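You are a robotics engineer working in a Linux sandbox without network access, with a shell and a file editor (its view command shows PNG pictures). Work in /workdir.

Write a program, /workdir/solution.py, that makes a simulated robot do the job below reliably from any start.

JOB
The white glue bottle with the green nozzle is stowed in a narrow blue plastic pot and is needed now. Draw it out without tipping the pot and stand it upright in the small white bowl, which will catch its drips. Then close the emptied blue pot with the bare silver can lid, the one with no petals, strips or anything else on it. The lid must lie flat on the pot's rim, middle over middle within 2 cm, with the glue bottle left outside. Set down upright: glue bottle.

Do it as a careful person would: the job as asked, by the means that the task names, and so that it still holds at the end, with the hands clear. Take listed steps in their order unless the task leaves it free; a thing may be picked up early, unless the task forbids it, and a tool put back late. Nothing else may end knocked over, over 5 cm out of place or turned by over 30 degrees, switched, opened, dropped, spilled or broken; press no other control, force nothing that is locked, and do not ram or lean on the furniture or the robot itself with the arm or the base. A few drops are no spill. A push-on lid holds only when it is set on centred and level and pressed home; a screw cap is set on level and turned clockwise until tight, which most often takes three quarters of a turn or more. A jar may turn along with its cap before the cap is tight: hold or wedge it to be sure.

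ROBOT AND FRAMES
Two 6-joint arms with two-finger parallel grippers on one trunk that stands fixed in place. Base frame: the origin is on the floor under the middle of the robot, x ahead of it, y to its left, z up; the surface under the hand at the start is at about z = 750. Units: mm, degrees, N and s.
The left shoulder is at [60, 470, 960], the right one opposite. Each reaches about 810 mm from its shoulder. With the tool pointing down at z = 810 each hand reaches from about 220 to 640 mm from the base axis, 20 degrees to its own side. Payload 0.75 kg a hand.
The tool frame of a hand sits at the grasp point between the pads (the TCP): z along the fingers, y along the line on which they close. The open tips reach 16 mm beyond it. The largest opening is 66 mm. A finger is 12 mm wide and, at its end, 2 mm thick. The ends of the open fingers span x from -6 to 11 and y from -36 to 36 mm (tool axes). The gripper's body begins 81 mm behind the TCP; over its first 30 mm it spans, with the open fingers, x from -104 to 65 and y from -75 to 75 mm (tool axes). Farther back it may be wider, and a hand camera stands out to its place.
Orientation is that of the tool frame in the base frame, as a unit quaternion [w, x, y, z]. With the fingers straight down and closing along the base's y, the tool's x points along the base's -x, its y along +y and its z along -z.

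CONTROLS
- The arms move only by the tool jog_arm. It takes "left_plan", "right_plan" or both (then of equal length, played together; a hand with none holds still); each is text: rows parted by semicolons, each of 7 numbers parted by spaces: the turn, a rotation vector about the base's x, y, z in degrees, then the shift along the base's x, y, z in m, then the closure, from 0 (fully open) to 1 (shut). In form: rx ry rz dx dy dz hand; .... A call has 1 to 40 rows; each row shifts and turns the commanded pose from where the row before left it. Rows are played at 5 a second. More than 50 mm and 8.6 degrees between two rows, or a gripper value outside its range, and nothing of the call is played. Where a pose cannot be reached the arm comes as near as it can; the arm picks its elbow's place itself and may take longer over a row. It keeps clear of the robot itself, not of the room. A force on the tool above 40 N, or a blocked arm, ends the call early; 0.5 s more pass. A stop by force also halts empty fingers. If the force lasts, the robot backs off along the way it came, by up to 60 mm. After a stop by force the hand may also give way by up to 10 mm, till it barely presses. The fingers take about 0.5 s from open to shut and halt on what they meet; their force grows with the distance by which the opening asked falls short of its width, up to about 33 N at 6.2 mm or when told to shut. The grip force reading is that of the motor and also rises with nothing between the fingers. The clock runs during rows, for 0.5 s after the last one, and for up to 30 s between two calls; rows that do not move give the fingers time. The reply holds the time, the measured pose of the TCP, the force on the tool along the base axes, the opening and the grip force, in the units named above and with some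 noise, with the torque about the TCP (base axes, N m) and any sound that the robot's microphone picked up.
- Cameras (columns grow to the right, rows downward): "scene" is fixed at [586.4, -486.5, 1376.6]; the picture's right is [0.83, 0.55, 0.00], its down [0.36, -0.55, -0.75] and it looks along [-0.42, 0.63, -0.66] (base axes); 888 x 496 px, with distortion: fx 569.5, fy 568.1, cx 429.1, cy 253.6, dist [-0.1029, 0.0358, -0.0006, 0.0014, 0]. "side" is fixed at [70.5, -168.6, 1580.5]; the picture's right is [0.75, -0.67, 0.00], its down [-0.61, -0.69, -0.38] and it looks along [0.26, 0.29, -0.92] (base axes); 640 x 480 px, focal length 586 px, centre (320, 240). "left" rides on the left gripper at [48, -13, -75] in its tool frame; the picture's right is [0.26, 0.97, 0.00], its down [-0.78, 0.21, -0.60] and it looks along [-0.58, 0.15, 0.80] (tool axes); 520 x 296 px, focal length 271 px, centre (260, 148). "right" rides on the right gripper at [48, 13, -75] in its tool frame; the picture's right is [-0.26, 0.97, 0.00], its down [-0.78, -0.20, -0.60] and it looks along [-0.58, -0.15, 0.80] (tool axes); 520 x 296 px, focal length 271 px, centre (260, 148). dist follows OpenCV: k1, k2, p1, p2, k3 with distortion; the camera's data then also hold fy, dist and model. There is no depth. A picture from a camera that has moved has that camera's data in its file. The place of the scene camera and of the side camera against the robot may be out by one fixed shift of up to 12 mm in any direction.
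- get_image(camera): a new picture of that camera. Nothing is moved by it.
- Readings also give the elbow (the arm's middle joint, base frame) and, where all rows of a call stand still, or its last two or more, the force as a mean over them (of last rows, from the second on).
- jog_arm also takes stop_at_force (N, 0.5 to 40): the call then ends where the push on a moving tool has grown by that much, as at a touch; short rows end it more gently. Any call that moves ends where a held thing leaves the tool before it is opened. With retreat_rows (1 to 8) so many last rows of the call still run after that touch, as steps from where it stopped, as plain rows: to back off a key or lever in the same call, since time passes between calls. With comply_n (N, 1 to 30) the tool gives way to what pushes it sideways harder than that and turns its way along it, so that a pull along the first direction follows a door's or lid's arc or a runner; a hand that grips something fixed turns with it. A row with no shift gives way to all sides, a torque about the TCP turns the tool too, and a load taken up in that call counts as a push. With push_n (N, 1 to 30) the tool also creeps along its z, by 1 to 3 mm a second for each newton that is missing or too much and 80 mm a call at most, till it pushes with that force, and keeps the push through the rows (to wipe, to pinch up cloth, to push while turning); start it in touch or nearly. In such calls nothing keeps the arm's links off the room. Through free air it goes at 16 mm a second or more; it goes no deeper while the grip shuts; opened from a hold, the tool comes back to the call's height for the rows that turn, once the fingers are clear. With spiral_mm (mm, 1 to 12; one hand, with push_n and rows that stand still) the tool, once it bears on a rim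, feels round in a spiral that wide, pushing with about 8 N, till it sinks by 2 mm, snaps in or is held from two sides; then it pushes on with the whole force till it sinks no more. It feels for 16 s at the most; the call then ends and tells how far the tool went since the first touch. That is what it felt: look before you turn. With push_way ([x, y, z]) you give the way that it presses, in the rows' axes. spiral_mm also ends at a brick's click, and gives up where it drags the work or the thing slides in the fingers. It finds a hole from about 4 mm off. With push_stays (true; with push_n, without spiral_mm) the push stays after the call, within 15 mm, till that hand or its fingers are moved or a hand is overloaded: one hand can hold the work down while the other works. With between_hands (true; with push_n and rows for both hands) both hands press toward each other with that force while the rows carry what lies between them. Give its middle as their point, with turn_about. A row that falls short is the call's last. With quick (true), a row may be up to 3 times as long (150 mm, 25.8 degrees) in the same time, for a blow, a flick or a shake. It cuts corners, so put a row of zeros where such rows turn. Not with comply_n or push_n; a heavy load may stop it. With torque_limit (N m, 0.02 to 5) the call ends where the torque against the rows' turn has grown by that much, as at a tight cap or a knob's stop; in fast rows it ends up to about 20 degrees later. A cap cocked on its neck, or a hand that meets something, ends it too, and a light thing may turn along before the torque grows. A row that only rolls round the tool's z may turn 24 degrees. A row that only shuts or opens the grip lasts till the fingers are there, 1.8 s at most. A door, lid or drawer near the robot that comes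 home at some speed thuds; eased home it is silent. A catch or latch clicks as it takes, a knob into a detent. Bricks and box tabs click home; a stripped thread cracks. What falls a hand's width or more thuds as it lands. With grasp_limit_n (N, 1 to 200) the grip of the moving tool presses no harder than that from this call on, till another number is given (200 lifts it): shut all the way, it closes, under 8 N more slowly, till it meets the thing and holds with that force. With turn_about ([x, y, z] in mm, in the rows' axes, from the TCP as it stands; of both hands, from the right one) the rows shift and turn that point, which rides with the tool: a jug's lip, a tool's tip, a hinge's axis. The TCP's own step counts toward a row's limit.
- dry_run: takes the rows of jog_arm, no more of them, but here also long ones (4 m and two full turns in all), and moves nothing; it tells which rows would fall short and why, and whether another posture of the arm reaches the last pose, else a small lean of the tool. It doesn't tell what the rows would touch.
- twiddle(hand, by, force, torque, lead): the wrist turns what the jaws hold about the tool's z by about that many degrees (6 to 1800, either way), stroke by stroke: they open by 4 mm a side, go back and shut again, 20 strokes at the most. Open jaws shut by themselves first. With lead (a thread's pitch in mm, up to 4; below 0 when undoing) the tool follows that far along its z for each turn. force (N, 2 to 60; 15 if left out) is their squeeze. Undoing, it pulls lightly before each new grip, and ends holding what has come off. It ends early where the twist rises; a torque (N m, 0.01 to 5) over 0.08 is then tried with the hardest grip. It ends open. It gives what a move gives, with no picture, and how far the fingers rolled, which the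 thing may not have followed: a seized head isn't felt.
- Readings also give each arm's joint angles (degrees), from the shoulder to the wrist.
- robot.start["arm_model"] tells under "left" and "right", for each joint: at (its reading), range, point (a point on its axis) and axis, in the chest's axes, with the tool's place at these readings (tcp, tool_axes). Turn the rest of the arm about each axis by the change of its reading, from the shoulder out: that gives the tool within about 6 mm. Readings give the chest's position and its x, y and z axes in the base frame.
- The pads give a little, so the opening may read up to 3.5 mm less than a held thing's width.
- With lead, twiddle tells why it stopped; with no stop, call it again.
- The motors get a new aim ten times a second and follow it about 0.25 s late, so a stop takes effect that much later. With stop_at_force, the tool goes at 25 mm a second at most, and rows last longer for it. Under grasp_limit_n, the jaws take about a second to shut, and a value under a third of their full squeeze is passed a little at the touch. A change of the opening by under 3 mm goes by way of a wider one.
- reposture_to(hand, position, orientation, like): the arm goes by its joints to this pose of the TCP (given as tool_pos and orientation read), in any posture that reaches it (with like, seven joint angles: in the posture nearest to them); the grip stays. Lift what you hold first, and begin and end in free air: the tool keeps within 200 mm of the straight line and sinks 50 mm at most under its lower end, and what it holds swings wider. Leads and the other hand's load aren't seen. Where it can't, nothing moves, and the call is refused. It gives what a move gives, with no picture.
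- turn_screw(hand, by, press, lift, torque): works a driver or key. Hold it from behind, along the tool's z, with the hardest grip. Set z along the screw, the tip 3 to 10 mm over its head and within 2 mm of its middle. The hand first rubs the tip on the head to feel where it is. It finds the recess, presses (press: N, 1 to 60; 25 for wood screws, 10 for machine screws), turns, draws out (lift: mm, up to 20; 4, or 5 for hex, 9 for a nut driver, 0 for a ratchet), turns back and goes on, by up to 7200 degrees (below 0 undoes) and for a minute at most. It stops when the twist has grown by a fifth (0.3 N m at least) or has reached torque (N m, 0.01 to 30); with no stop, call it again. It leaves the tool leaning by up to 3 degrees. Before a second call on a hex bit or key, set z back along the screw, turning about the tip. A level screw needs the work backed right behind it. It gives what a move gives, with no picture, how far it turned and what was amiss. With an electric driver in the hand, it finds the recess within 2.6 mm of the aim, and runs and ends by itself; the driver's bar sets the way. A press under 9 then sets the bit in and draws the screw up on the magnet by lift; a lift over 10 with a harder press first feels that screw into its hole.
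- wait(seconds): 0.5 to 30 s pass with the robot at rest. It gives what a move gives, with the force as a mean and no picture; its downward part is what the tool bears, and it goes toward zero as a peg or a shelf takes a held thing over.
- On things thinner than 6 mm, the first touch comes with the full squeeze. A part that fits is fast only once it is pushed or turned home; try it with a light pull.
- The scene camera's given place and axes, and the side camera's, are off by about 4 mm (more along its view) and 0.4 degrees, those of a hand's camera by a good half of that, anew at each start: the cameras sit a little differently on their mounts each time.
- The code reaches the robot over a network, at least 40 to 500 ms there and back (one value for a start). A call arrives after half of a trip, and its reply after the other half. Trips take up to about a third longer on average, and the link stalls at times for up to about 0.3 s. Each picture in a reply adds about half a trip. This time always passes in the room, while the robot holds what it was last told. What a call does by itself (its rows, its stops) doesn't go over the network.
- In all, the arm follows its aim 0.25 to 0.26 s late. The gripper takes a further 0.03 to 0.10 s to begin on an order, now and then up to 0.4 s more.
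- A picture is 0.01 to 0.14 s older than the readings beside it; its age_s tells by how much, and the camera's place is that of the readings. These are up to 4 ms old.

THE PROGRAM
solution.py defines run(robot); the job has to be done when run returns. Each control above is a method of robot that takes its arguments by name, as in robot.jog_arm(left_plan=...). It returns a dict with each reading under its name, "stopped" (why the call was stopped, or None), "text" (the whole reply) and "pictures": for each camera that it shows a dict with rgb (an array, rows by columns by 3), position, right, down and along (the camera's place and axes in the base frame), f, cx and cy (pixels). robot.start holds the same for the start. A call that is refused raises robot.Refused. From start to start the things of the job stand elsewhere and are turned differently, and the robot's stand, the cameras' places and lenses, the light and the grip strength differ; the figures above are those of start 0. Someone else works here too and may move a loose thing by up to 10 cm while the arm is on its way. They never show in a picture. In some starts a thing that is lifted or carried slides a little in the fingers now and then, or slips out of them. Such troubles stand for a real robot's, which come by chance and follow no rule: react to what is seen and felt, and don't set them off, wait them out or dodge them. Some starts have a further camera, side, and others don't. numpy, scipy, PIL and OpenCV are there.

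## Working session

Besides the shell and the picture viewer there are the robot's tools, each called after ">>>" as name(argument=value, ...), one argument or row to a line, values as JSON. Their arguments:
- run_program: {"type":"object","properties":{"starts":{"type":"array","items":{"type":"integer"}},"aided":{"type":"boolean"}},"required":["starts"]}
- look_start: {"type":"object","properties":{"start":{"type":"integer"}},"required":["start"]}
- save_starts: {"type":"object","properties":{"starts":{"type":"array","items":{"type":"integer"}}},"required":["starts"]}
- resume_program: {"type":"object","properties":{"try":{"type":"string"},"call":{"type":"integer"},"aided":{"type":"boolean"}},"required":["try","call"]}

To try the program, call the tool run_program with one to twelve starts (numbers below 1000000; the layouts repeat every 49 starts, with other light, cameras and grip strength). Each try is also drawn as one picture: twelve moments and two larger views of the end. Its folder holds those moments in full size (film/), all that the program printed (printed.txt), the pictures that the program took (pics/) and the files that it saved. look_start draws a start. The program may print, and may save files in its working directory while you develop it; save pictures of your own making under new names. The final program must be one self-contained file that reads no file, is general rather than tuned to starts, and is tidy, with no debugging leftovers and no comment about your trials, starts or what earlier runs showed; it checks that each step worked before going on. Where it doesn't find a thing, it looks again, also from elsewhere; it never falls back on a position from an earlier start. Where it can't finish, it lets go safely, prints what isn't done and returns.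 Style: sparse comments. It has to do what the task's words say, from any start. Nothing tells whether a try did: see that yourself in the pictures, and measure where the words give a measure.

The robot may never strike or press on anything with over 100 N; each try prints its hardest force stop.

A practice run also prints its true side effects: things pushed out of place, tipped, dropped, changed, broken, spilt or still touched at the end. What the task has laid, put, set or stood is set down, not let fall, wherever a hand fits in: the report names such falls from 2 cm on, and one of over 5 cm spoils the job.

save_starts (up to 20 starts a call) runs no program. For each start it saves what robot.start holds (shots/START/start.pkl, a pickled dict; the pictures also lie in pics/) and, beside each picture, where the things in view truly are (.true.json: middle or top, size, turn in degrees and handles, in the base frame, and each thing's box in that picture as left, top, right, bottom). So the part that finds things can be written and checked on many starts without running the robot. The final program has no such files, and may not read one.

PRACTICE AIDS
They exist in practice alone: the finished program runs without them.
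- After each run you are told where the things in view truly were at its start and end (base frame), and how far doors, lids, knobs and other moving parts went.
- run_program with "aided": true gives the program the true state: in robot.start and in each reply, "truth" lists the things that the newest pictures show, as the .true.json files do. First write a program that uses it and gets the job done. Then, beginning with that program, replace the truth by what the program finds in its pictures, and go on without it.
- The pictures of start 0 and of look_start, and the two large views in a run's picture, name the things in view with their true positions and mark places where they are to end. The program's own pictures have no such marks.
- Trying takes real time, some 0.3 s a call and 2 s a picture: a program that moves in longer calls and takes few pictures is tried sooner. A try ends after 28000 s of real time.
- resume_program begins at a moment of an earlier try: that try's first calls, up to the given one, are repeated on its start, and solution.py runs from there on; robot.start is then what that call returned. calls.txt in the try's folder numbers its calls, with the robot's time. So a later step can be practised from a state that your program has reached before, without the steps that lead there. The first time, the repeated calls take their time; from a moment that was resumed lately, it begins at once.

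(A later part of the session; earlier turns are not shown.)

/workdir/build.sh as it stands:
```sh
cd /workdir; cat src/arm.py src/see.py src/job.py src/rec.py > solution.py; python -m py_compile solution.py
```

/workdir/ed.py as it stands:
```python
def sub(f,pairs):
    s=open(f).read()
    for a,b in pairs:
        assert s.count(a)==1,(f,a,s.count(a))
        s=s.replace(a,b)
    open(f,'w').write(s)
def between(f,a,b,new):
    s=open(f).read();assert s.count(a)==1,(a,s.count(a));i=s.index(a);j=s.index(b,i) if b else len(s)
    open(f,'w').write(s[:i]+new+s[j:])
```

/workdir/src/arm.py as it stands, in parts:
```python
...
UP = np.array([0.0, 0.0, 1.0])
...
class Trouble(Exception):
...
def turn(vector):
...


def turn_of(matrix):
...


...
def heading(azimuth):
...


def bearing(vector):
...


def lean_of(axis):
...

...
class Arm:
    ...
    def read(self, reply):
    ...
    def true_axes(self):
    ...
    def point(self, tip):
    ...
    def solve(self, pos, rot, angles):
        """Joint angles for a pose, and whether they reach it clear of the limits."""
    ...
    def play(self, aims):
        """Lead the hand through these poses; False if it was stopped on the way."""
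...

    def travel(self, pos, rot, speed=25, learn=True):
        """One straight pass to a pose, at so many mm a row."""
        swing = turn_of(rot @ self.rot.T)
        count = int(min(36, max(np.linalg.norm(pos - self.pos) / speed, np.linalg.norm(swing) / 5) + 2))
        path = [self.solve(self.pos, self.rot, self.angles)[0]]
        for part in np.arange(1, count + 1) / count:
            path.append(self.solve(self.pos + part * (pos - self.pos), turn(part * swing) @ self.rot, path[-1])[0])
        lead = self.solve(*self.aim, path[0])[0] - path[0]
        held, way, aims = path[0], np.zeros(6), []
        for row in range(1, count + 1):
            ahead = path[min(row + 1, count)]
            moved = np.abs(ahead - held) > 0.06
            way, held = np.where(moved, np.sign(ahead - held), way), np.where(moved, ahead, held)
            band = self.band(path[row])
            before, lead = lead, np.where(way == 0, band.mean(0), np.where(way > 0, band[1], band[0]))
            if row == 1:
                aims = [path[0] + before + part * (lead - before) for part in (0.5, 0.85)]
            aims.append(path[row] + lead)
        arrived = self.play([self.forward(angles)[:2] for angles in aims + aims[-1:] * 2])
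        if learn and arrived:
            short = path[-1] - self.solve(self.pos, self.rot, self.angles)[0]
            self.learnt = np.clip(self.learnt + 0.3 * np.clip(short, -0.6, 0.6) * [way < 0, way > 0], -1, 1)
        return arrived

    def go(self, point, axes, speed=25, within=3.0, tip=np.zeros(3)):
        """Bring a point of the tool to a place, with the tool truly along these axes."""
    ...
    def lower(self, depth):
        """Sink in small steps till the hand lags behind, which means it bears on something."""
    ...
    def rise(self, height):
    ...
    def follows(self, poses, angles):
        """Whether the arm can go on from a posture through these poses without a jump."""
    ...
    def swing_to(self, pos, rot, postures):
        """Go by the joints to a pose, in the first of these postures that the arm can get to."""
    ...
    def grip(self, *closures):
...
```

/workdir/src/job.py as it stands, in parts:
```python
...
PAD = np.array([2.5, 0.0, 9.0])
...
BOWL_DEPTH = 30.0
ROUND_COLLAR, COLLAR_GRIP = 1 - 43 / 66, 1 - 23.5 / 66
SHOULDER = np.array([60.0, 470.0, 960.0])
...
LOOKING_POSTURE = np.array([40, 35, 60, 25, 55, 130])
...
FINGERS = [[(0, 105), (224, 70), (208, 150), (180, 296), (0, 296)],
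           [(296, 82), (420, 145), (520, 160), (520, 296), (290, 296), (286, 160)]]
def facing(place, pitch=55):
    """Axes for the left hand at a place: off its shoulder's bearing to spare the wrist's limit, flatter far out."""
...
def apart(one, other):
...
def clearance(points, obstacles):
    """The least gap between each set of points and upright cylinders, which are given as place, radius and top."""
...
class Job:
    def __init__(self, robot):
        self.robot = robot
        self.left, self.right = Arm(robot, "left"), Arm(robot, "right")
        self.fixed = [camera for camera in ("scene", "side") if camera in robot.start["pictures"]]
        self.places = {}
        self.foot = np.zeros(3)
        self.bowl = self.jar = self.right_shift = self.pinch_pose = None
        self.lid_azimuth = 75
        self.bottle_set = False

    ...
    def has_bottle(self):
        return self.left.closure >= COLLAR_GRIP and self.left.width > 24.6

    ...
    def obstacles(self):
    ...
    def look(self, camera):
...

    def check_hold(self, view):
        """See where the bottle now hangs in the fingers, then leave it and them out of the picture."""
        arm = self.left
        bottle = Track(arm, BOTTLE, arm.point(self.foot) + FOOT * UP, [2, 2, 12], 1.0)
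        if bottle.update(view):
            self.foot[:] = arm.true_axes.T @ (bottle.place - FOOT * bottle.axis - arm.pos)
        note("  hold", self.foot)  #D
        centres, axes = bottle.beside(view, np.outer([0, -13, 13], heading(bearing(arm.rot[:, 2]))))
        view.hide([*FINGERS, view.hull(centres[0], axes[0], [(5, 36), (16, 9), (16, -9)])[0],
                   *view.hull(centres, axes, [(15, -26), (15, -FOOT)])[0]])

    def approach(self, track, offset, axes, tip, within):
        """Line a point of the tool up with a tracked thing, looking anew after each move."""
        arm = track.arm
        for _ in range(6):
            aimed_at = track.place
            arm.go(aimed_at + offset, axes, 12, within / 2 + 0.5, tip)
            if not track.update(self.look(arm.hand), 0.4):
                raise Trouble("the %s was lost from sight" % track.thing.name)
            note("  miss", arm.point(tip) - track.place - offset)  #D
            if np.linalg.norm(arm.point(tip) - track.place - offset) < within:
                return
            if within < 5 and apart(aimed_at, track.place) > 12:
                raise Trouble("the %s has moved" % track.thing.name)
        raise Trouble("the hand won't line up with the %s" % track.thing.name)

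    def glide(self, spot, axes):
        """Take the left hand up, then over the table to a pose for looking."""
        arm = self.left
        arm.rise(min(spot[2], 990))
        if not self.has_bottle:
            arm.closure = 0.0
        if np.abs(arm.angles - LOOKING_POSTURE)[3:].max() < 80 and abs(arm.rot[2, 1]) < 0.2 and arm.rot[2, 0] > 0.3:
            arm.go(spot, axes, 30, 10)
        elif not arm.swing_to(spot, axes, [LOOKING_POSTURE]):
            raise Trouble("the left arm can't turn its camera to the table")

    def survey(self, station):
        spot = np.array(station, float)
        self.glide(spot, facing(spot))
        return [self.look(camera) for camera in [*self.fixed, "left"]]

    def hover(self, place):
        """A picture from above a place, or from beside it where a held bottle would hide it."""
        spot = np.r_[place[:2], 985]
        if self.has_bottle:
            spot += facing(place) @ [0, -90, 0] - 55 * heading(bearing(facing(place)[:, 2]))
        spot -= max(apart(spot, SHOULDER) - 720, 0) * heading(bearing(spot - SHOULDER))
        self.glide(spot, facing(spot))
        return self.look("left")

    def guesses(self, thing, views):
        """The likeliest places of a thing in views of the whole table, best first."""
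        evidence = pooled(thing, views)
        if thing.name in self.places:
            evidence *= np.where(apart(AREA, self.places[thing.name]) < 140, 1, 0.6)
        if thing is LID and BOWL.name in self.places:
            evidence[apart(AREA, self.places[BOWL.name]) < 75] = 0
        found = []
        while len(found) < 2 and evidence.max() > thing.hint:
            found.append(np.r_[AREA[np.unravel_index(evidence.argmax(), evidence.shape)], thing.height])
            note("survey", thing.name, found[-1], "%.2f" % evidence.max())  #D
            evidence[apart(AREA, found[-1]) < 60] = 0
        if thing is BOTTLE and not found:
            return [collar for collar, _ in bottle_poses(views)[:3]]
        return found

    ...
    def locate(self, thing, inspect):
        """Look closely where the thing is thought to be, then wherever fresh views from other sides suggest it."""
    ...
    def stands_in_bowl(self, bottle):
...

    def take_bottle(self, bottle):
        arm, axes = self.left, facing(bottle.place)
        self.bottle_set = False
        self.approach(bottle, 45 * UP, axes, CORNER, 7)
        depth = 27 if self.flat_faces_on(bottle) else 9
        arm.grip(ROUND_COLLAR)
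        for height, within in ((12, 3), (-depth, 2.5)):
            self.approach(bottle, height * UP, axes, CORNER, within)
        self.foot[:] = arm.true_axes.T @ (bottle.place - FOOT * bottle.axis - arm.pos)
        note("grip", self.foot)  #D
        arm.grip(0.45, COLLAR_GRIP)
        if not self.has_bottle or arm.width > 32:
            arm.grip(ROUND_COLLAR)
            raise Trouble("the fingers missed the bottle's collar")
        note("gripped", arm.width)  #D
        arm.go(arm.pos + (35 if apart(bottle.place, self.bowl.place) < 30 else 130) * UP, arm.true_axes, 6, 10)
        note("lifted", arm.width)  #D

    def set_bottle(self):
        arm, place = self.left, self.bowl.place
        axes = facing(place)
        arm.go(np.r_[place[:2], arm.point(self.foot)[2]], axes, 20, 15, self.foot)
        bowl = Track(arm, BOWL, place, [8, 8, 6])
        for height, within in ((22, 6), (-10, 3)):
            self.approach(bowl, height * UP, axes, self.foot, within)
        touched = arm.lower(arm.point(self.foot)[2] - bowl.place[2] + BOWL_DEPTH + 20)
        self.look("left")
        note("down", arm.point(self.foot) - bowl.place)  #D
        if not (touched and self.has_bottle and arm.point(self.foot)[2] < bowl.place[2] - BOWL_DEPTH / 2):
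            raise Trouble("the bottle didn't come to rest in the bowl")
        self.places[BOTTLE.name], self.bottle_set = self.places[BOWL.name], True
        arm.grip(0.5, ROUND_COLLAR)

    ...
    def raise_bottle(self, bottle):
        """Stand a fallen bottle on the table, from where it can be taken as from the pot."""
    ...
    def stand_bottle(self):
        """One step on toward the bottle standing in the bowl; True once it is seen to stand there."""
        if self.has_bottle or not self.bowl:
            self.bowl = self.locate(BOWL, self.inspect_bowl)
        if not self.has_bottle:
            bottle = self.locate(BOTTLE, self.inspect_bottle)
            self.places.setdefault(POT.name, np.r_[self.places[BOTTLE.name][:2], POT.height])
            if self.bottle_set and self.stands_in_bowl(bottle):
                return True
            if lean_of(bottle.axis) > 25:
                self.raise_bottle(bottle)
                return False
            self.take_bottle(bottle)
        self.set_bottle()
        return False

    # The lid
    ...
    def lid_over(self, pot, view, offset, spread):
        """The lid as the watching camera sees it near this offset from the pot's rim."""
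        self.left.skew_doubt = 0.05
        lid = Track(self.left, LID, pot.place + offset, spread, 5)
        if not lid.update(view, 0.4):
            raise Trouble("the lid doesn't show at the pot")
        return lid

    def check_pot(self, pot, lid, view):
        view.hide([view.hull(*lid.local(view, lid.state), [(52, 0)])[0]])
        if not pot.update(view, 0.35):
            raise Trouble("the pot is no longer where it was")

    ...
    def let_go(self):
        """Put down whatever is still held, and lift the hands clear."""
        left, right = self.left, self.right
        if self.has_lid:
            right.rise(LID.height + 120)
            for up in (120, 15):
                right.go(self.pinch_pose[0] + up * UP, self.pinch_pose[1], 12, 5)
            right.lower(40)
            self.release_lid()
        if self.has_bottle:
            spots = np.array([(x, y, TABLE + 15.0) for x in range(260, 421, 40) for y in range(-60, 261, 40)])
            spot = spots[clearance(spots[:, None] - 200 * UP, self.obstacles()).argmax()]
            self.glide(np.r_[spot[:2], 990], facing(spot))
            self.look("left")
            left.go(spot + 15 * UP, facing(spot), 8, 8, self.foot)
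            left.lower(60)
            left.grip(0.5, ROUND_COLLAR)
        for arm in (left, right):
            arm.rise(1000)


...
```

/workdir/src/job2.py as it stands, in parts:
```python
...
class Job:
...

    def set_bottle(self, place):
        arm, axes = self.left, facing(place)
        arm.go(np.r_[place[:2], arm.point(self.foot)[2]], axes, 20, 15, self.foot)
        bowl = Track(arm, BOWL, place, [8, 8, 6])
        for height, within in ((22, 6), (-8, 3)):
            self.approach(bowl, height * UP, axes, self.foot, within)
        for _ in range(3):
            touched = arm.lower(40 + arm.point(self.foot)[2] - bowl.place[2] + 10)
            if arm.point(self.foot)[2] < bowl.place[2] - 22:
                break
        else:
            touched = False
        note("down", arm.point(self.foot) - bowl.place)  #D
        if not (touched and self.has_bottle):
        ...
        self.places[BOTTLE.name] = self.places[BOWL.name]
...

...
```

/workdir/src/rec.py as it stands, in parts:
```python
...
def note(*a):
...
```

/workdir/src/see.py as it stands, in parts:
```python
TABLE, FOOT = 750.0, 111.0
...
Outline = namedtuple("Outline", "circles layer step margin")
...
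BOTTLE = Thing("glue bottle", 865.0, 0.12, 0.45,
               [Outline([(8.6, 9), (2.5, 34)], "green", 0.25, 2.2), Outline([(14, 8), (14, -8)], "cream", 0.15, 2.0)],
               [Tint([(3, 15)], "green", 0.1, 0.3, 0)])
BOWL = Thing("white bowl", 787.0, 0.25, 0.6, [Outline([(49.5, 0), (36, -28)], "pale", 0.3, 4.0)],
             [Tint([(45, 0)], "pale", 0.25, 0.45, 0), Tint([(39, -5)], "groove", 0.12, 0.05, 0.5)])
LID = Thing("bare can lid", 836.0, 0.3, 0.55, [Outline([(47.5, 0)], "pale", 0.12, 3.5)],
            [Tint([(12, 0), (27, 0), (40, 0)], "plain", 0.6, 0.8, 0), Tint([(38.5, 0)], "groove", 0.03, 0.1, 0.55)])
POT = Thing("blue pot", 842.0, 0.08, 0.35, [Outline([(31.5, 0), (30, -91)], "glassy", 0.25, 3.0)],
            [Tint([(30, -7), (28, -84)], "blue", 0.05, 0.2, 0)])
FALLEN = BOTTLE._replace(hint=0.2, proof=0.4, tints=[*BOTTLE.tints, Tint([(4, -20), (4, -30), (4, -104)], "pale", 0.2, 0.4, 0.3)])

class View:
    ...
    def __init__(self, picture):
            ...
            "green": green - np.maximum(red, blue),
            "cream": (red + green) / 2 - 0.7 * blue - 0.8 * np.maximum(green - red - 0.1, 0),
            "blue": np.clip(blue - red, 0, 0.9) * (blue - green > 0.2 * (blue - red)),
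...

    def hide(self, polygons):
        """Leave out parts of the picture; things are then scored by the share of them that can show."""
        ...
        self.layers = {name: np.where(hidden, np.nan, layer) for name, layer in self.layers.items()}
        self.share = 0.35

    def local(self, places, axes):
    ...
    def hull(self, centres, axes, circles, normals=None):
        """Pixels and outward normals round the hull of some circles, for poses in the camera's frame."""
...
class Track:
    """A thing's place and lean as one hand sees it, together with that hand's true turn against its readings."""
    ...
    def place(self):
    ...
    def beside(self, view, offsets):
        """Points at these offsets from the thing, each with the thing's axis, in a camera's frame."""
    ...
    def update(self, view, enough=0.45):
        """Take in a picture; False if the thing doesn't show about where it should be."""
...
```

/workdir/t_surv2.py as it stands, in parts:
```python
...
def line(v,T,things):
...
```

```bash
cd /workdir && python - <<'EOF'
from ed import *
sub('src/arm.py',[
('''    def travel(self, pos, rot, speed=25, learn=True):
        """One straight pass to a pose, at so many mm a row."""
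        swing = turn_of(rot @ self.rot.T)
        count = int(min(36, max(np.linalg.norm(pos - self.pos) / speed, np.linalg.norm(swing) / 5) + 2))
        path = [self.solve(self.pos, self.rot, self.angles)[0]]
        for part in np.arange(1, count + 1) / count:
            path.append(self.solve(self.pos + part * (pos - self.pos), turn(part * swing) @ self.rot, path[-1])[0])
''','''    def line(self, pos, rot, speed):
        """Poses on the straight way from here to a pose, so many mm apart."""
        swing = turn_of(rot @ self.rot.T)
        count = int(min(36, max(np.linalg.norm(pos - self.pos) / speed, np.linalg.norm(swing) / 5) + 2))
        return [(self.pos + part * (pos - self.pos), turn(part * swing) @ self.rot) for part in np.linspace(0, 1, count + 1)]

    def travel(self, pos, rot, speed=25, learn=True):
        path = []
        for pose in self.line(pos, rot, speed):
            path.append(self.solve(*pose, path[-1] if path else self.angles)[0])
'''),
("        for row in range(1, count + 1):\n            ahead = path[min(row + 1, count)]","        for row in range(1, len(path)):\n            ahead = path[min(row + 1, len(path) - 1)]"),
])
sub('src/see.py',[
('FALLEN = ','''HELD = BOTTLE._replace(outlines=[Outline([(8.3, 9), (7.6, 15), (2.3, 37)], "green", 0.25, 2.2), BOTTLE.outlines[1],
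                                 Outline([(2, 37)], "light green", 0.12, 1.0)])
FALLEN = '''),
('''            "cream":''','''            "light green": np.log(rgb.mean(2) + 0.03) - np.clip(8 * (rgb[..., 0] - 0.9 * rgb[..., 1]), 0, 1),
            "cream":'''),
("    def hide(self, polygons):","    def hide(self, polygons, share):"),
("        self.share = 0.35\n","        self.share = share\n"),
])
sub('src/job.py',[
("1 - 23.5 / 66","1 - 22.5 / 66"),("self.left.width > 24.6","self.left.width > 23.5"),
("        self.foot = np.zeros(3)\n","        self.foot, self.spine = np.zeros(3), UP\n"),
("[(52, 0)])[0]])","[(52, 0)])[0]], 0.35)"),
('''        self.left.skew_doubt = 0.05
        lid = Track(self.left, LID, pot.place + offset, spread, 5)''','''        lid = Track(self.left, LID, pot.place + offset, spread, 5, learns=False)'''),
("depth = 27 if","depth = 22 if"),
('''        self.foot[:] = arm.true_axes.T @ (bottle.place - FOOT * bottle.axis - arm.pos)
        note("grip"''','''        self.note_hold(bottle)
        note("grip"'''),
('''        axes = facing(place)
        arm.go(np.r_[place[:2], arm.point(self.foot)[2]], axes, 20, 15, self.foot)
        bowl = Track(arm, BOWL, place, [8, 8, 6])
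        for height, within in ((22, 6), (-10, 3)):
            self.approach(bowl, height * UP, axes, self.foot, within)
''','''        self.carry_bottle(place)
        bowl = Track(arm, BOWL, place, [6, 6, 4])
        for height, within in ((22, 6), (-10, 3)):
            self.approach(bowl, height * UP, self.holding_upright(place), self.foot, within)
'''),
('''    def set_bottle(self):''','''    def holding_upright(self, place):
        """Axes for the hand at a place in which the held bottle is upright."""
        level = turn(np.degrees(np.cross(self.left.true_axes @ self.spine, UP))) @ self.left.true_axes
        return turn((bearing(facing(place)[:, 2]) - bearing(level[:, 2])) * UP) @ level

    def carry_bottle(self, place):
        arm = self.left
        arm.go(np.r_[place[:2], arm.point(self.foot)[2]], self.holding_upright(place), 20, 15, self.foot)

    def park_bottle(self):
        """Stand the held bottle on a free part of the table."""
        arm = self.left
        arm.rise(985)
        self.places[BOWL.name] = (self.guesses(BOWL, self.views()) or [self.places[BOWL.name]])[0]
        spots = np.array([(x, y, TABLE) for x in range(260, 421, 40) for y in range(-60, 261, 40)])
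        spot = spots[clearance(spots[:, None] * [1, 1, 0], self.obstacles()).argmax()]
        self.carry_bottle(spot)
        for height in (55, 20):
            arm.go(spot + height * UP, self.holding_upright(spot), 12, 8, self.foot)
            self.look("left")
        if not arm.lower(60):
            raise Trouble("the bottle didn't come to rest on the table")
        self.places[BOTTLE.name] = spot + FOOT * UP
        arm.grip(0.5, ROUND_COLLAR)

    def set_bottle(self):'''),
('''        if self.has_bottle or not self.bowl:
            self.bowl = self.locate(BOWL, self.inspect_bowl)
        if not self.has_bottle:
            bottle = self.locate(BOTTLE, self.inspect_bottle)
            self.places.setdefault(POT.name, np.r_[self.places[BOTTLE.name][:2], POT.height])
            if self.bottle_set and self.stands_in_bowl(bottle):
                return True
            if lean_of(bottle.axis) > 25:
                self.raise_bottle(bottle)
                return False
            self.take_bottle(bottle)
        self.set_bottle()
        return False
''','''        if self.has_bottle:
            self.park_bottle()
        if self.bottle_set:
            self.bottle_set = self.stands_in_bowl(self.locate(BOTTLE, self.inspect_bottle))
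            return self.bottle_set
        bowl = self.locate(BOWL, self.inspect_bowl)
        self.approach(bowl, 165 * UP, facing(bowl.place), PAD, 15)
        bottle = self.locate(BOTTLE, self.inspect_bottle)
        self.places.setdefault(POT.name, np.r_[self.places[BOTTLE.name][:2], POT.height])
        if lean_of(bottle.axis) > 25:
            self.raise_bottle(bottle)
        else:
            self.take_bottle(bottle, 35 if apart(bottle.place, bowl.place) < 30 else 130)
            self.set_bottle(bowl.place)
        return False
'''),
("    def set_bottle(self):\n        arm, place = self.left, self.bowl.place\n","    def set_bottle(self, place):\n        arm = self.left\n"),
("def take_bottle(self, bottle):\n        arm, axes = self.left, facing(bottle.place)\n        self.bottle_set = False\n","def take_bottle(self, bottle, lift):\n        arm, axes = self.left, facing(bottle.place)\n"),
("(35 if apart(bottle.place, self.bowl.place) < 30 else 130) * UP","lift * UP"),
("        arm = self.left\n        self.bottle_set = False\n","        arm = self.left\n"),
("self.bowl = self.jar =","self.jar ="),
])
between('src/job.py','    def check_hold','    def approach','''    def note_hold(self, bottle):
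        undo = self.left.true_axes.T
        self.foot[:], self.spine = undo @ (bottle.place - FOOT * bottle.axis - self.left.pos), undo @ bottle.axis

    def check_hold(self, view):
        """See how the bottle now hangs in the fingers, then leave it and them out of the picture."""
        arm = self.left
        bottle = Track(arm, HELD, arm.point(self.foot + FOOT * self.spine), [2, 2, 12], 3, arm.true_axes @ self.spine, learns=False)
        if bottle.update(view):
            self.note_hold(bottle)
        note("  hold", self.foot)  #D
        centres, axes = bottle.beside(view, np.outer([0, -13, 13], heading(bearing(arm.rot[:, 2]))))
        view.hide([*FINGERS, view.hull(centres[0], axes[0], [(4, 37), (14.5, 9), (14.5, -9)])[0],
                   *view.hull(centres, axes, [(11, -26), (11, -FOOT)])[0]], 0.2)

''')
between('src/job.py','    def glide','    def guesses','''    def glide(self, spot, axes):
        """Take the empty left hand up, then over the table to a pose for looking."""
        arm = self.left
        arm.rise(min(spot[2], 990))
        arm.closure = 0.0
        if arm.angles[4:].min() > 0 and arm.follows(arm.line(spot, axes, 50), arm.angles):
            arm.go(spot, axes, 30, 10)
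        elif not arm.swing_to(spot, axes, [LOOKING_POSTURE]):
            raise Trouble("the left arm can't turn its camera to the table")

    def views(self):
        return [self.look(camera) for camera in [*self.fixed, "left"]]

    def survey(self, station):
        spot = np.array(station, float)
        self.glide(spot, facing(spot))
        return self.views()

    def hover(self, place):
        spot = np.r_[place[:2], 985] - max(apart(place, SHOULDER) - 720, 0) * heading(bearing(place - SHOULDER))
        self.glide(spot, facing(spot))
        return self.look("left")

''')
between('src/job.py','''            spots = np.array([(x, y, TABLE + 15.0)''','        for arm in (left, right)','            self.park_bottle()\n')
s=open('src/rec.py').read()
s+='''
DROPS = []
_set = Job.set_bottle
def _dropping(self, place):
    if DROPS:
        part = DROPS.pop(0); arm = self.left
        if part is None: part = np.random.default_rng(int(abs(self.robot.start['left_tool_pos'][0]) * 10)).uniform(0.25, 0.8)
        here = arm.point(self.foot); goal = here + part * (place - here) * [1, 1, 0]
        arm.aim = (arm.aim[0], arm.aim[1])
        arm.go(goal, self.holding_upright(goal), 20, 15, self.foot)
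        arm.closure = 0.4; arm.play([(arm.aim[0] + (place - here) * [0.08, 0.08, 0], arm.aim[1])] * 2); arm.grip(0.4, 0.4)
        raise Trouble('forced drop %.2f' % part)
    _set(self, place)
Job.set_bottle = _dropping
'''
open('src/rec.py','w').write(s)
EOF
sh build.sh; grep -n "raising\|raised\|pose\|TROUBLE\|STOP" runs/017_start15/notes.txt | tail -12 | cut -c1-150; grep "TRUE glue" runs/017_start15/notes.txt | tail -22 | sed 's/  */ /g; s/TRUE glue bottle//' | paste - - -
```

```text
34:#30 TROUBLE the white bowl was lost from sight
50:#38 TROUBLE the white bowl was lost from sight
61:#44 TROUBLE the white bowl was lost from sight
72:#50 TROUBLE the white bowl was lost from sight
83:#56 TROUBLE the white bowl was lost from sight
94:#62 TROUBLE the white bowl was lost from sight
105:#68 TROUBLE the white bowl was lost from sight
116:#74 TROUBLE the white bowl was lost from sight
127:#80 TROUBLE the white bowl was lost from sight
138:#86 TROUBLE the white bowl was lost from sight
184:#114 TROUBLE the white bowl was lost from sight
186:#115 TROUBLE the left arm can't turn its camera to the table
#121  [278.0, 226.0, 858.0] tilt 15 yaw -85.0	#122  [278.0, 225.0, 855.0] tilt 15 yaw -85.0	#123  [279.0, 226.0, 852.0] tilt 15 yaw -84.0
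#125  [278.0, 226.0, 848.0] tilt 15 yaw -85.0	#126  [278.0, 225.0, 846.0] tilt 15 yaw -85.0	#127  [278.0, 225.0, 844.0] tilt 15 yaw -84.0
#128  [278.0, 225.0, 841.0] tilt 15 yaw -84.0	#129  [279.0, 224.0, 839.0] tilt 15 yaw -84.0	#130  [278.0, 225.0, 836.0] tilt 15 yaw -84.0
#131  [280.0, 225.0, 835.0] tilt 15 yaw -84.0	#132  [279.0, 224.0, 832.0] tilt 15 yaw -84.0	#133  [279.0, 225.0, 829.0] tilt 15 yaw -84.0
#134  [279.0, 222.0, 828.0] tilt 16 yaw -84.0	#135  [280.0, 224.0, 825.0] tilt 16 yaw -84.0	#136  [280.0, 224.0, 823.0] tilt 16 yaw -84.0
#137  [281.0, 223.0, 819.0] tilt 16 yaw -84.0	#138  [281.0, 223.0, 817.0] tilt 16 yaw -84.0	#139  [281.0, 224.0, 815.0] tilt 16 yaw -84.0
#140  [280.0, 223.0, 813.0] tilt 16 yaw -84.0	#141  [282.0, 223.0, 812.0] tilt 16 yaw -84.0	#143  [342.0, 219.0, 789.0] tilt 59 yaw -78.0
#144  [357.0, 238.0, 764.0] tilt 90 yaw -70.0		
```

>>> run_program(
  starts=[15,16,18,23,24],
  aided=true,
)

```text
start 15: the program ran to its end; ended at 1030 s after 508 calls; force stops 0; side effects: none; picture: runs/018_start15/film.png
truly, at the start (base frame, mm): glue bottle middle [470.0, 40.0, 812.0], turned -90.0 degrees; bead bowl top [227.0, 196.0, 757.0], turned -99.0 degrees; bare can lid middle [380.0, -160.0, 836.0], turned -90.0 degrees; plastic pot middle [470.0, 40.0, 796.0], turned -90.0 degrees; glue nozzle middle [470.0, 40.0, 883.0], turned to 180.0 degrees (shut 0.0, open 180.0); glue bottle collar middle [470.0, 40.0, 865.0], turned -90.0 degrees; bowl middle [227.0, 196.0, 769.0], turned -99.0 degrees; hot glue stick middle [531.0, 388.0, 884.0], slid to 0.0 (shut 0.0, open 44.0); glue gun switch middle [570.0, 395.0, 907.0], slid to 0.0 (shut 0.0, open 12.0); paper rose middle [601.0, 120.0, 802.0], turned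 -90.0 degrees; paper sheet middle [570.0, -270.0, 751.0]; paper scrap middle [624.0, 150.0, 790.0]; bead jar middle [380.0, -160.0, 792.0], turned -90.0 degrees; paper scrap middle [642.0, 125.0, 790.0]; glue gun middle [621.0, 404.0, 838.0], turned 10.0 degrees; tassel stand middle [672.0, 117.0, 838.0], turned -90.0 degrees
truly, at the end (base frame, mm): glue bottle middle [470.0, 40.0, 812.0], turned -90.0 degrees; bead bowl top [227.0, 196.0, 757.0], turned -99.0 degrees; bare can lid middle [380.0, -160.0, 836.0], turned -90.0 degrees; plastic pot middle [470.0, 40.0, 796.0], turned -90.0 degrees; glue nozzle middle [470.0, 40.0, 883.0], turned to 180.0 degrees (shut 0.0, open 180.0); glue bottle collar middle [470.0, 40.0, 865.0], turned -90.0 degrees; paper rose middle [601.0, 120.0, 802.0], turned -90.0 degrees; tassel stand middle [672.0, 117.0, 838.0], turned -90.0 degrees; paper scrap middle [624.0, 150.0, 790.0]; paper scrap middle [642.0, 125.0, 790.0]; paper rose middle [666.0, -4.0, 801.0], turned -90.0 degrees; paper sheet middle [583.0, -99.0, 750.0]; bead jar middle [380.0, -160.0, 792.0], turned -90.0 degrees; pencil middle [697.0, -40.0, 793.0], turned 68.0 degrees; wiping cloth middle [649.0, 203.0, 751.0]; paper scrap middle [718.0, 156.0, 790.0]
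truly, parts that move: glue nozzle turns from 0 (shut) to 180 (open) degrees: 180 at the start, 180 to 180 on the way, 180 at the end; hot glue stick slides from 0 (shut) to 44 (open) mm: 0 at the start, 0 to 0 on the way, 0 at the end; glue gun switch slides from 0 (shut) to 12 (open) mm: 0 at the start, 0 to 0 on the way, 0 at the end
Not done: standing the glue bottle in the bowl and closing the pot with the lid (the hand won't line up with the glue bottle).

start 16: the program ran to its end; ended at 914 s after 453 calls; force stops 0; side effects: none; picture: runs/018_start16/film.png
truly, at the start (base frame, mm): glue bottle middle [470.0, -10.0, 812.0], turned -90.0 degrees; bead bowl top [273.0, -5.0, 757.0], turned -116.0 degrees; bare can lid middle [380.0, -210.0, 836.0], turned -90.0 degrees; plastic pot middle [470.0, -10.0, 796.0], turned -90.0 degrees; glue nozzle middle [470.0, -10.0, 883.0], turned to 180.0 degrees (shut 0.0, open 180.0); glue bottle collar middle [470.0, -10.0, 865.0], turned -90.0 degrees; bowl middle [273.0, -5.0, 769.0], turned -116.0 degrees; bead jar middle [380.0, -210.0, 792.0], turned -90.0 degrees; hot glue stick middle [531.0, 338.0, 884.0], slid to 0.0 (shut 0.0, open 44.0); paper rose middle [601.0, 70.0, 802.0], turned -90.0 degrees; glue gun switch middle [571.0, 345.0, 907.0], slid to 0.0 (shut 0.0, open 12.0); paper scrap middle [624.0, 100.0, 790.0]; paper scrap middle [642.0, 75.0, 790.0]; tassel stand middle [672.0, 67.0, 838.0], turned -90.0 degrees; glue gun middle [621.0, 354.0, 838.0], turned 10.0 degrees; wiping cloth middle [649.0, 153.0, 751.0]
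truly, at the end (base frame, mm): glue bottle middle [474.0, -12.0, 812.0], turned -89.0 degrees; bead bowl top [273.0, -5.0, 757.0], turned -116.0 degrees; bare can lid middle [380.0, -210.0, 836.0], turned -90.0 degrees; plastic pot middle [474.0, -13.0, 796.0], turned -89.0 degrees; glue nozzle middle [474.0, -12.0, 883.0], turned to 180.0 degrees (shut 0.0, open 180.0); glue bottle collar middle [474.0, -12.0, 865.0], turned -89.0 degrees; paper rose middle [601.0, 70.0, 802.0], turned -90.0 degrees; tassel stand middle [672.0, 67.0, 838.0], turned -90.0 degrees; paper scrap middle [624.0, 100.0, 790.0]; paper scrap middle [642.0, 75.0, 790.0]; paper rose middle [666.0, -54.0, 801.0], turned -90.0 degrees; bowl middle [273.0, -5.0, 769.0], turned -116.0 degrees; paper sheet middle [583.0, -149.0, 750.0]; bead jar middle [380.0, -210.0, 792.0], turned -90.0 degrees; pencil middle [697.0, -90.0, 793.0], turned 68.0 degrees; paper scrap middle [718.0, 106.0, 790.0]
truly, parts that move: glue nozzle turns from 0 (shut) to 180 (open) degrees: 180 at the start, 180 to 180 on the way, 180 at the end; hot glue stick slides from 0 (shut) to 44 (open) mm: 0 at the start, 0 to 0 on the way, 0 at the end; glue gun switch slides from 0 (shut) to 12 (open) mm: 0 at the start, 0 to 0 on the way, 0 at the end
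Not done: standing the glue bottle in the bowl and closing the pot with the lid (the hand won't line up with the glue bottle).

start 18: the program ran to its end; ended at 1136 s after 549 calls; force stops 0; side effects: none; picture: runs/018_start18/film.png
truly, at the start (base frame, mm): glue bottle middle [470.0, -10.0, 812.0], turned -90.0 degrees; bead bowl top [267.0, 73.0, 757.0], turned -85.0 degrees; bare can lid middle [380.0, -210.0, 836.0], turned -90.0 degrees; plastic pot middle [470.0, -10.0, 796.0], turned -90.0 degrees; bead jar middle [380.0, -210.0, 792.0], turned -90.0 degrees; glue nozzle middle [470.0, -10.0, 883.0], turned to 180.0 degrees (shut 0.0, open 180.0); glue bottle collar middle [470.0, -10.0, 865.0], turned -90.0 degrees; bowl middle [267.0, 73.0, 769.0], turned -85.0 degrees; paper sheet middle [570.0, -320.0, 751.0]; paper sheet middle [583.0, -149.0, 750.0]; can lid with two petals middle [660.0, -219.0, 791.0], turned -90.0 degrees; paper petal middle [694.0, -194.0, 801.0]; ruler middle [685.0, -304.0, 791.0], turned -121.0 degrees; paper petal middle [703.0, -216.0, 802.0]; paper rose middle [666.0, -54.0, 801.0], turned -90.0 degrees; paper strip middle [707.0, -329.0, 792.0]
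truly, at the end (base frame, mm): glue bottle middle [425.0, 278.0, 808.0], turned -67.0 degrees; bead bowl top [267.0, 73.0, 757.0], turned -85.0 degrees; bare can lid middle [380.0, -210.0, 836.0], turned -90.0 degrees; plastic pot middle [472.0, -8.0, 796.0], turned -87.0 degrees; glue nozzle middle [425.0, 278.0, 879.0], turned to 180.0 degrees (shut 0.0, open 180.0); glue bottle collar middle [425.0, 278.0, 861.0], turned -67.0 degrees; glue gun middle [621.0, 354.0, 838.0], turned 10.0 degrees; battery pack middle [600.0, 350.0, 761.0], turned 10.0 degrees; bead jar middle [380.0, -210.0, 792.0], turned -90.0 degrees; paper rose middle [601.0, 70.0, 802.0], turned -90.0 degrees; paper scrap middle [624.0, 100.0, 790.0]; water bowl middle [290.0, 510.0, 778.0], turned -90.0 degrees; bowl middle [267.0, 73.0, 769.0], turned -85.0 degrees; wiping cloth middle [649.0, 153.0, 751.0]; paper scrap middle [642.0, 75.0, 790.0]; tassel stand middle [672.0, 67.0, 838.0], turned -90.0 degrees
truly, parts that move: glue nozzle turns from 0 (shut) to 180 (open) degrees: 180 at the start, 180 to 180 on the way, 180 at the end; hot glue stick slides from 0 (shut) to 44 (open) mm: 0 at the start, 0 to 0 on the way, 0 at the end
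Not done: standing the glue bottle in the bowl and closing the pot with the lid (the hand won't line up with the glue bottle).

start 23: the program ran to its end; ended at 846 s after 463 calls; force stops 0; side effects: none; picture: runs/018_start23/film.png
truly, at the start (base frame, mm): glue bottle middle [470.0, 90.0, 812.0], turned -90.0 degrees; bead bowl top [246.0, 48.0, 757.0], turned -2.0 degrees; bare can lid middle [380.0, -110.0, 836.0], turned -90.0 degrees; plastic pot middle [470.0, 90.0, 796.0], turned -90.0 degrees; bead jar middle [380.0, -110.0, 792.0], turned -90.0 degrees; glue nozzle middle [470.0, 90.0, 883.0], turned to 180.0 degrees (shut 0.0, open 180.0); glue bottle collar middle [470.0, 90.0, 865.0], turned -90.0 degrees; bowl middle [246.0, 48.0, 769.0], turned -2.0 degrees; paper sheet middle [570.0, -220.0, 751.0]; paper sheet middle [583.0, -49.0, 750.0]; can lid with two petals middle [659.0, -119.0, 791.0], turned -90.0 degrees; paper petal middle [694.0, -94.0, 801.0]; ruler middle [685.0, -204.0, 791.0], turned -121.0 degrees; paper petal middle [703.0, -116.0, 802.0]; paper rose middle [601.0, 170.0, 802.0], turned -90.0 degrees; paper rose middle [666.0, 46.0, 801.0], turned -90.0 degrees
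truly, at the end (base frame, mm): glue bottle middle [470.0, 90.0, 812.0], turned -90.0 degrees; bead bowl top [246.0, 48.0, 757.0], turned -2.0 degrees; bare can lid middle [380.0, -110.0, 836.0], turned -90.0 degrees; plastic pot middle [470.0, 90.0, 796.0], turned -90.0 degrees; glue nozzle middle [470.0, 90.0, 883.0], turned to 180.0 degrees (shut 0.0, open 180.0); glue bottle collar middle [470.0, 90.0, 865.0], turned -90.0 degrees; paper rose middle [601.0, 170.0, 802.0], turned -90.0 degrees; tassel stand middle [672.0, 167.0, 838.0], turned -90.0 degrees; paper scrap middle [624.0, 200.0, 790.0]; paper scrap middle [642.0, 175.0, 790.0]; paper rose middle [666.0, 46.0, 801.0], turned -90.0 degrees; paper sheet middle [583.0, -49.0, 750.0]; bead jar middle [380.0, -110.0, 792.0], turned -90.0 degrees; pencil middle [697.0, 10.0, 793.0], turned 68.0 degrees; bowl middle [246.0, 48.0, 769.0], turned -2.0 degrees; paper scrap middle [718.0, 206.0, 790.0]
truly, parts that move: glue nozzle turns from 0 (shut) to 180 (open) degrees: 180 at the start, 180 to 180 on the way, 180 at the end
Not done: standing the glue bottle in the bowl and closing the pot with the lid (the hand won't line up with the glue bottle).

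start 24: the program ran to its end; ended at 867 s after 482 calls; force stops 0; side effects: none; picture: runs/018_start24/film.png
truly, at the start (base frame, mm): glue bottle middle [470.0, 40.0, 812.0], turned -90.0 degrees; bead bowl top [309.0, 101.0, 757.0], turned -160.0 degrees; bare can lid middle [380.0, -160.0, 836.0], turned -90.0 degrees; plastic pot middle [470.0, 40.0, 796.0], turned -90.0 degrees; glue nozzle middle [470.0, 40.0, 883.0], turned to 180.0 degrees (shut 0.0, open 180.0); glue bottle collar middle [470.0, 40.0, 865.0], turned -90.0 degrees; bowl middle [309.0, 101.0, 769.0], turned -160.0 degrees; bead jar middle [380.0, -160.0, 792.0], turned -90.0 degrees; hot glue stick middle [531.0, 388.0, 884.0], slid to 0.0 (shut 0.0, open 44.0); paper rose middle [601.0, 120.0, 802.0], turned -90.0 degrees; paper scrap middle [624.0, 150.0, 790.0]; paper scrap middle [642.0, 125.0, 790.0]; tassel stand middle [672.0, 117.0, 838.0], turned -90.0 degrees; glue gun middle [621.0, 404.0, 838.0], turned 10.0 degrees; wiping cloth middle [649.0, 203.0, 751.0]; paper rose middle [666.0, -4.0, 801.0], turned -90.0 degrees
truly, at the end (base frame, mm): glue bottle middle [470.0, 40.0, 812.0], turned -90.0 degrees; bead bowl top [309.0, 101.0, 757.0], turned -160.0 degrees; bare can lid middle [380.0, -160.0, 836.0], turned -90.0 degrees; plastic pot middle [470.0, 40.0, 796.0], turned -90.0 degrees; glue nozzle middle [470.0, 40.0, 883.0], turned to 180.0 degrees (shut 0.0, open 180.0); glue bottle collar middle [470.0, 40.0, 865.0], turned -90.0 degrees; paper rose middle [601.0, 120.0, 802.0], turned -90.0 degrees; tassel stand middle [672.0, 117.0, 838.0], turned -90.0 degrees; paper scrap middle [624.0, 150.0, 790.0]; paper scrap middle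 [642.0, 125.0, 790.0]; paper rose middle [666.0, -4.0, 801.0], turned -90.0 degrees; bowl middle [309.0, 101.0, 769.0], turned -160.0 degrees; paper sheet middle [583.0, -99.0, 750.0]; bead jar middle [380.0, -160.0, 792.0], turned -90.0 degrees; pencil middle [697.0, -40.0, 793.0], turned 68.0 degrees; wiping cloth middle [649.0, 203.0, 751.0]
truly, parts that move: glue nozzle turns from 0 (shut) to 180 (open) degrees: 180 at the start, 180 to 180 on the way, 180 at the end; hot glue stick slides from 0 (shut) to 44 (open) mm: 0 at the start, 0 to 0 on the way, 0 at the end
Not done: standing the glue bottle in the bowl and closing the pot with the lid (the hand won't line up with the glue bottle).
```

```bash
cd /workdir && python rep.py 018; python t_lean.py 018
```

```text
 15 [39 won't line up with glue bottle] [84 won't line up with glue bottle] [121 won't line up with glue bottle] [162 won't line up with glue bottle] [203 won't line up with glue bottle] [252 won't line up with glue bottle] [293 won't line up with glue bottle] END bot(243,-156,43)t0 lid(-90,-200,40)t0 | lbowl.89 lbottle.60
 16 [41 won't line up with glue bottle] [78 won't line up with glue bottle] [122 won't line up with glue bottle] [159 won't line up with glue bottle] [196 won't line up with glue bottle] [232 won't line up with glue bottle] [269 won't line up with glue bottle] END bot(201,-7,43)t0 lid(-94,-197,40)t0 | lbowl.82 lbottle.56
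 18 [45 won't line up with glue bottle] [81 won't line up with glue bottle] [118 won't line up with glue bottle] [155 won't line up with glue bottle] [190 won't line up with glue bottle] [227 won't line up with glue bottle] [262 won't line up with glue bottle] t1 END bot(158,205,39)t0 lid(-92,-202,40)t0 | lbowl.72 lbottle.41
 23 [44 won't line up with glue bottle] [80 won't line up with glue bottle] [117 won't line up with glue bottle] [154 won't line up with glue bottle] [191 won't line up with glue bottle] [228 won't line up with glue bottle] [265 won't line up with glue bottle] END bot(224,42,43)t0 lid(-90,-200,40)t0 | lbowl.80 lbottle.55
 24 [38 won't line up with glue bottle] [75 won't line up with glue bottle] [112 won't line up with glue bottle] [153 won't line up with glue bottle] [194 won't line up with glue bottle] [235 won't line up with glue bottle] [276 won't line up with glue bottle] END bot(161,-61,43)t0 lid(-90,-200,40)t0 | lbowl.83 lbottle.56
018/15 
018/16 
018/18 #423:0,-0,z0 #432:1,1,z-2 #473:-3,2,z-2
018/23 
018/24 
```

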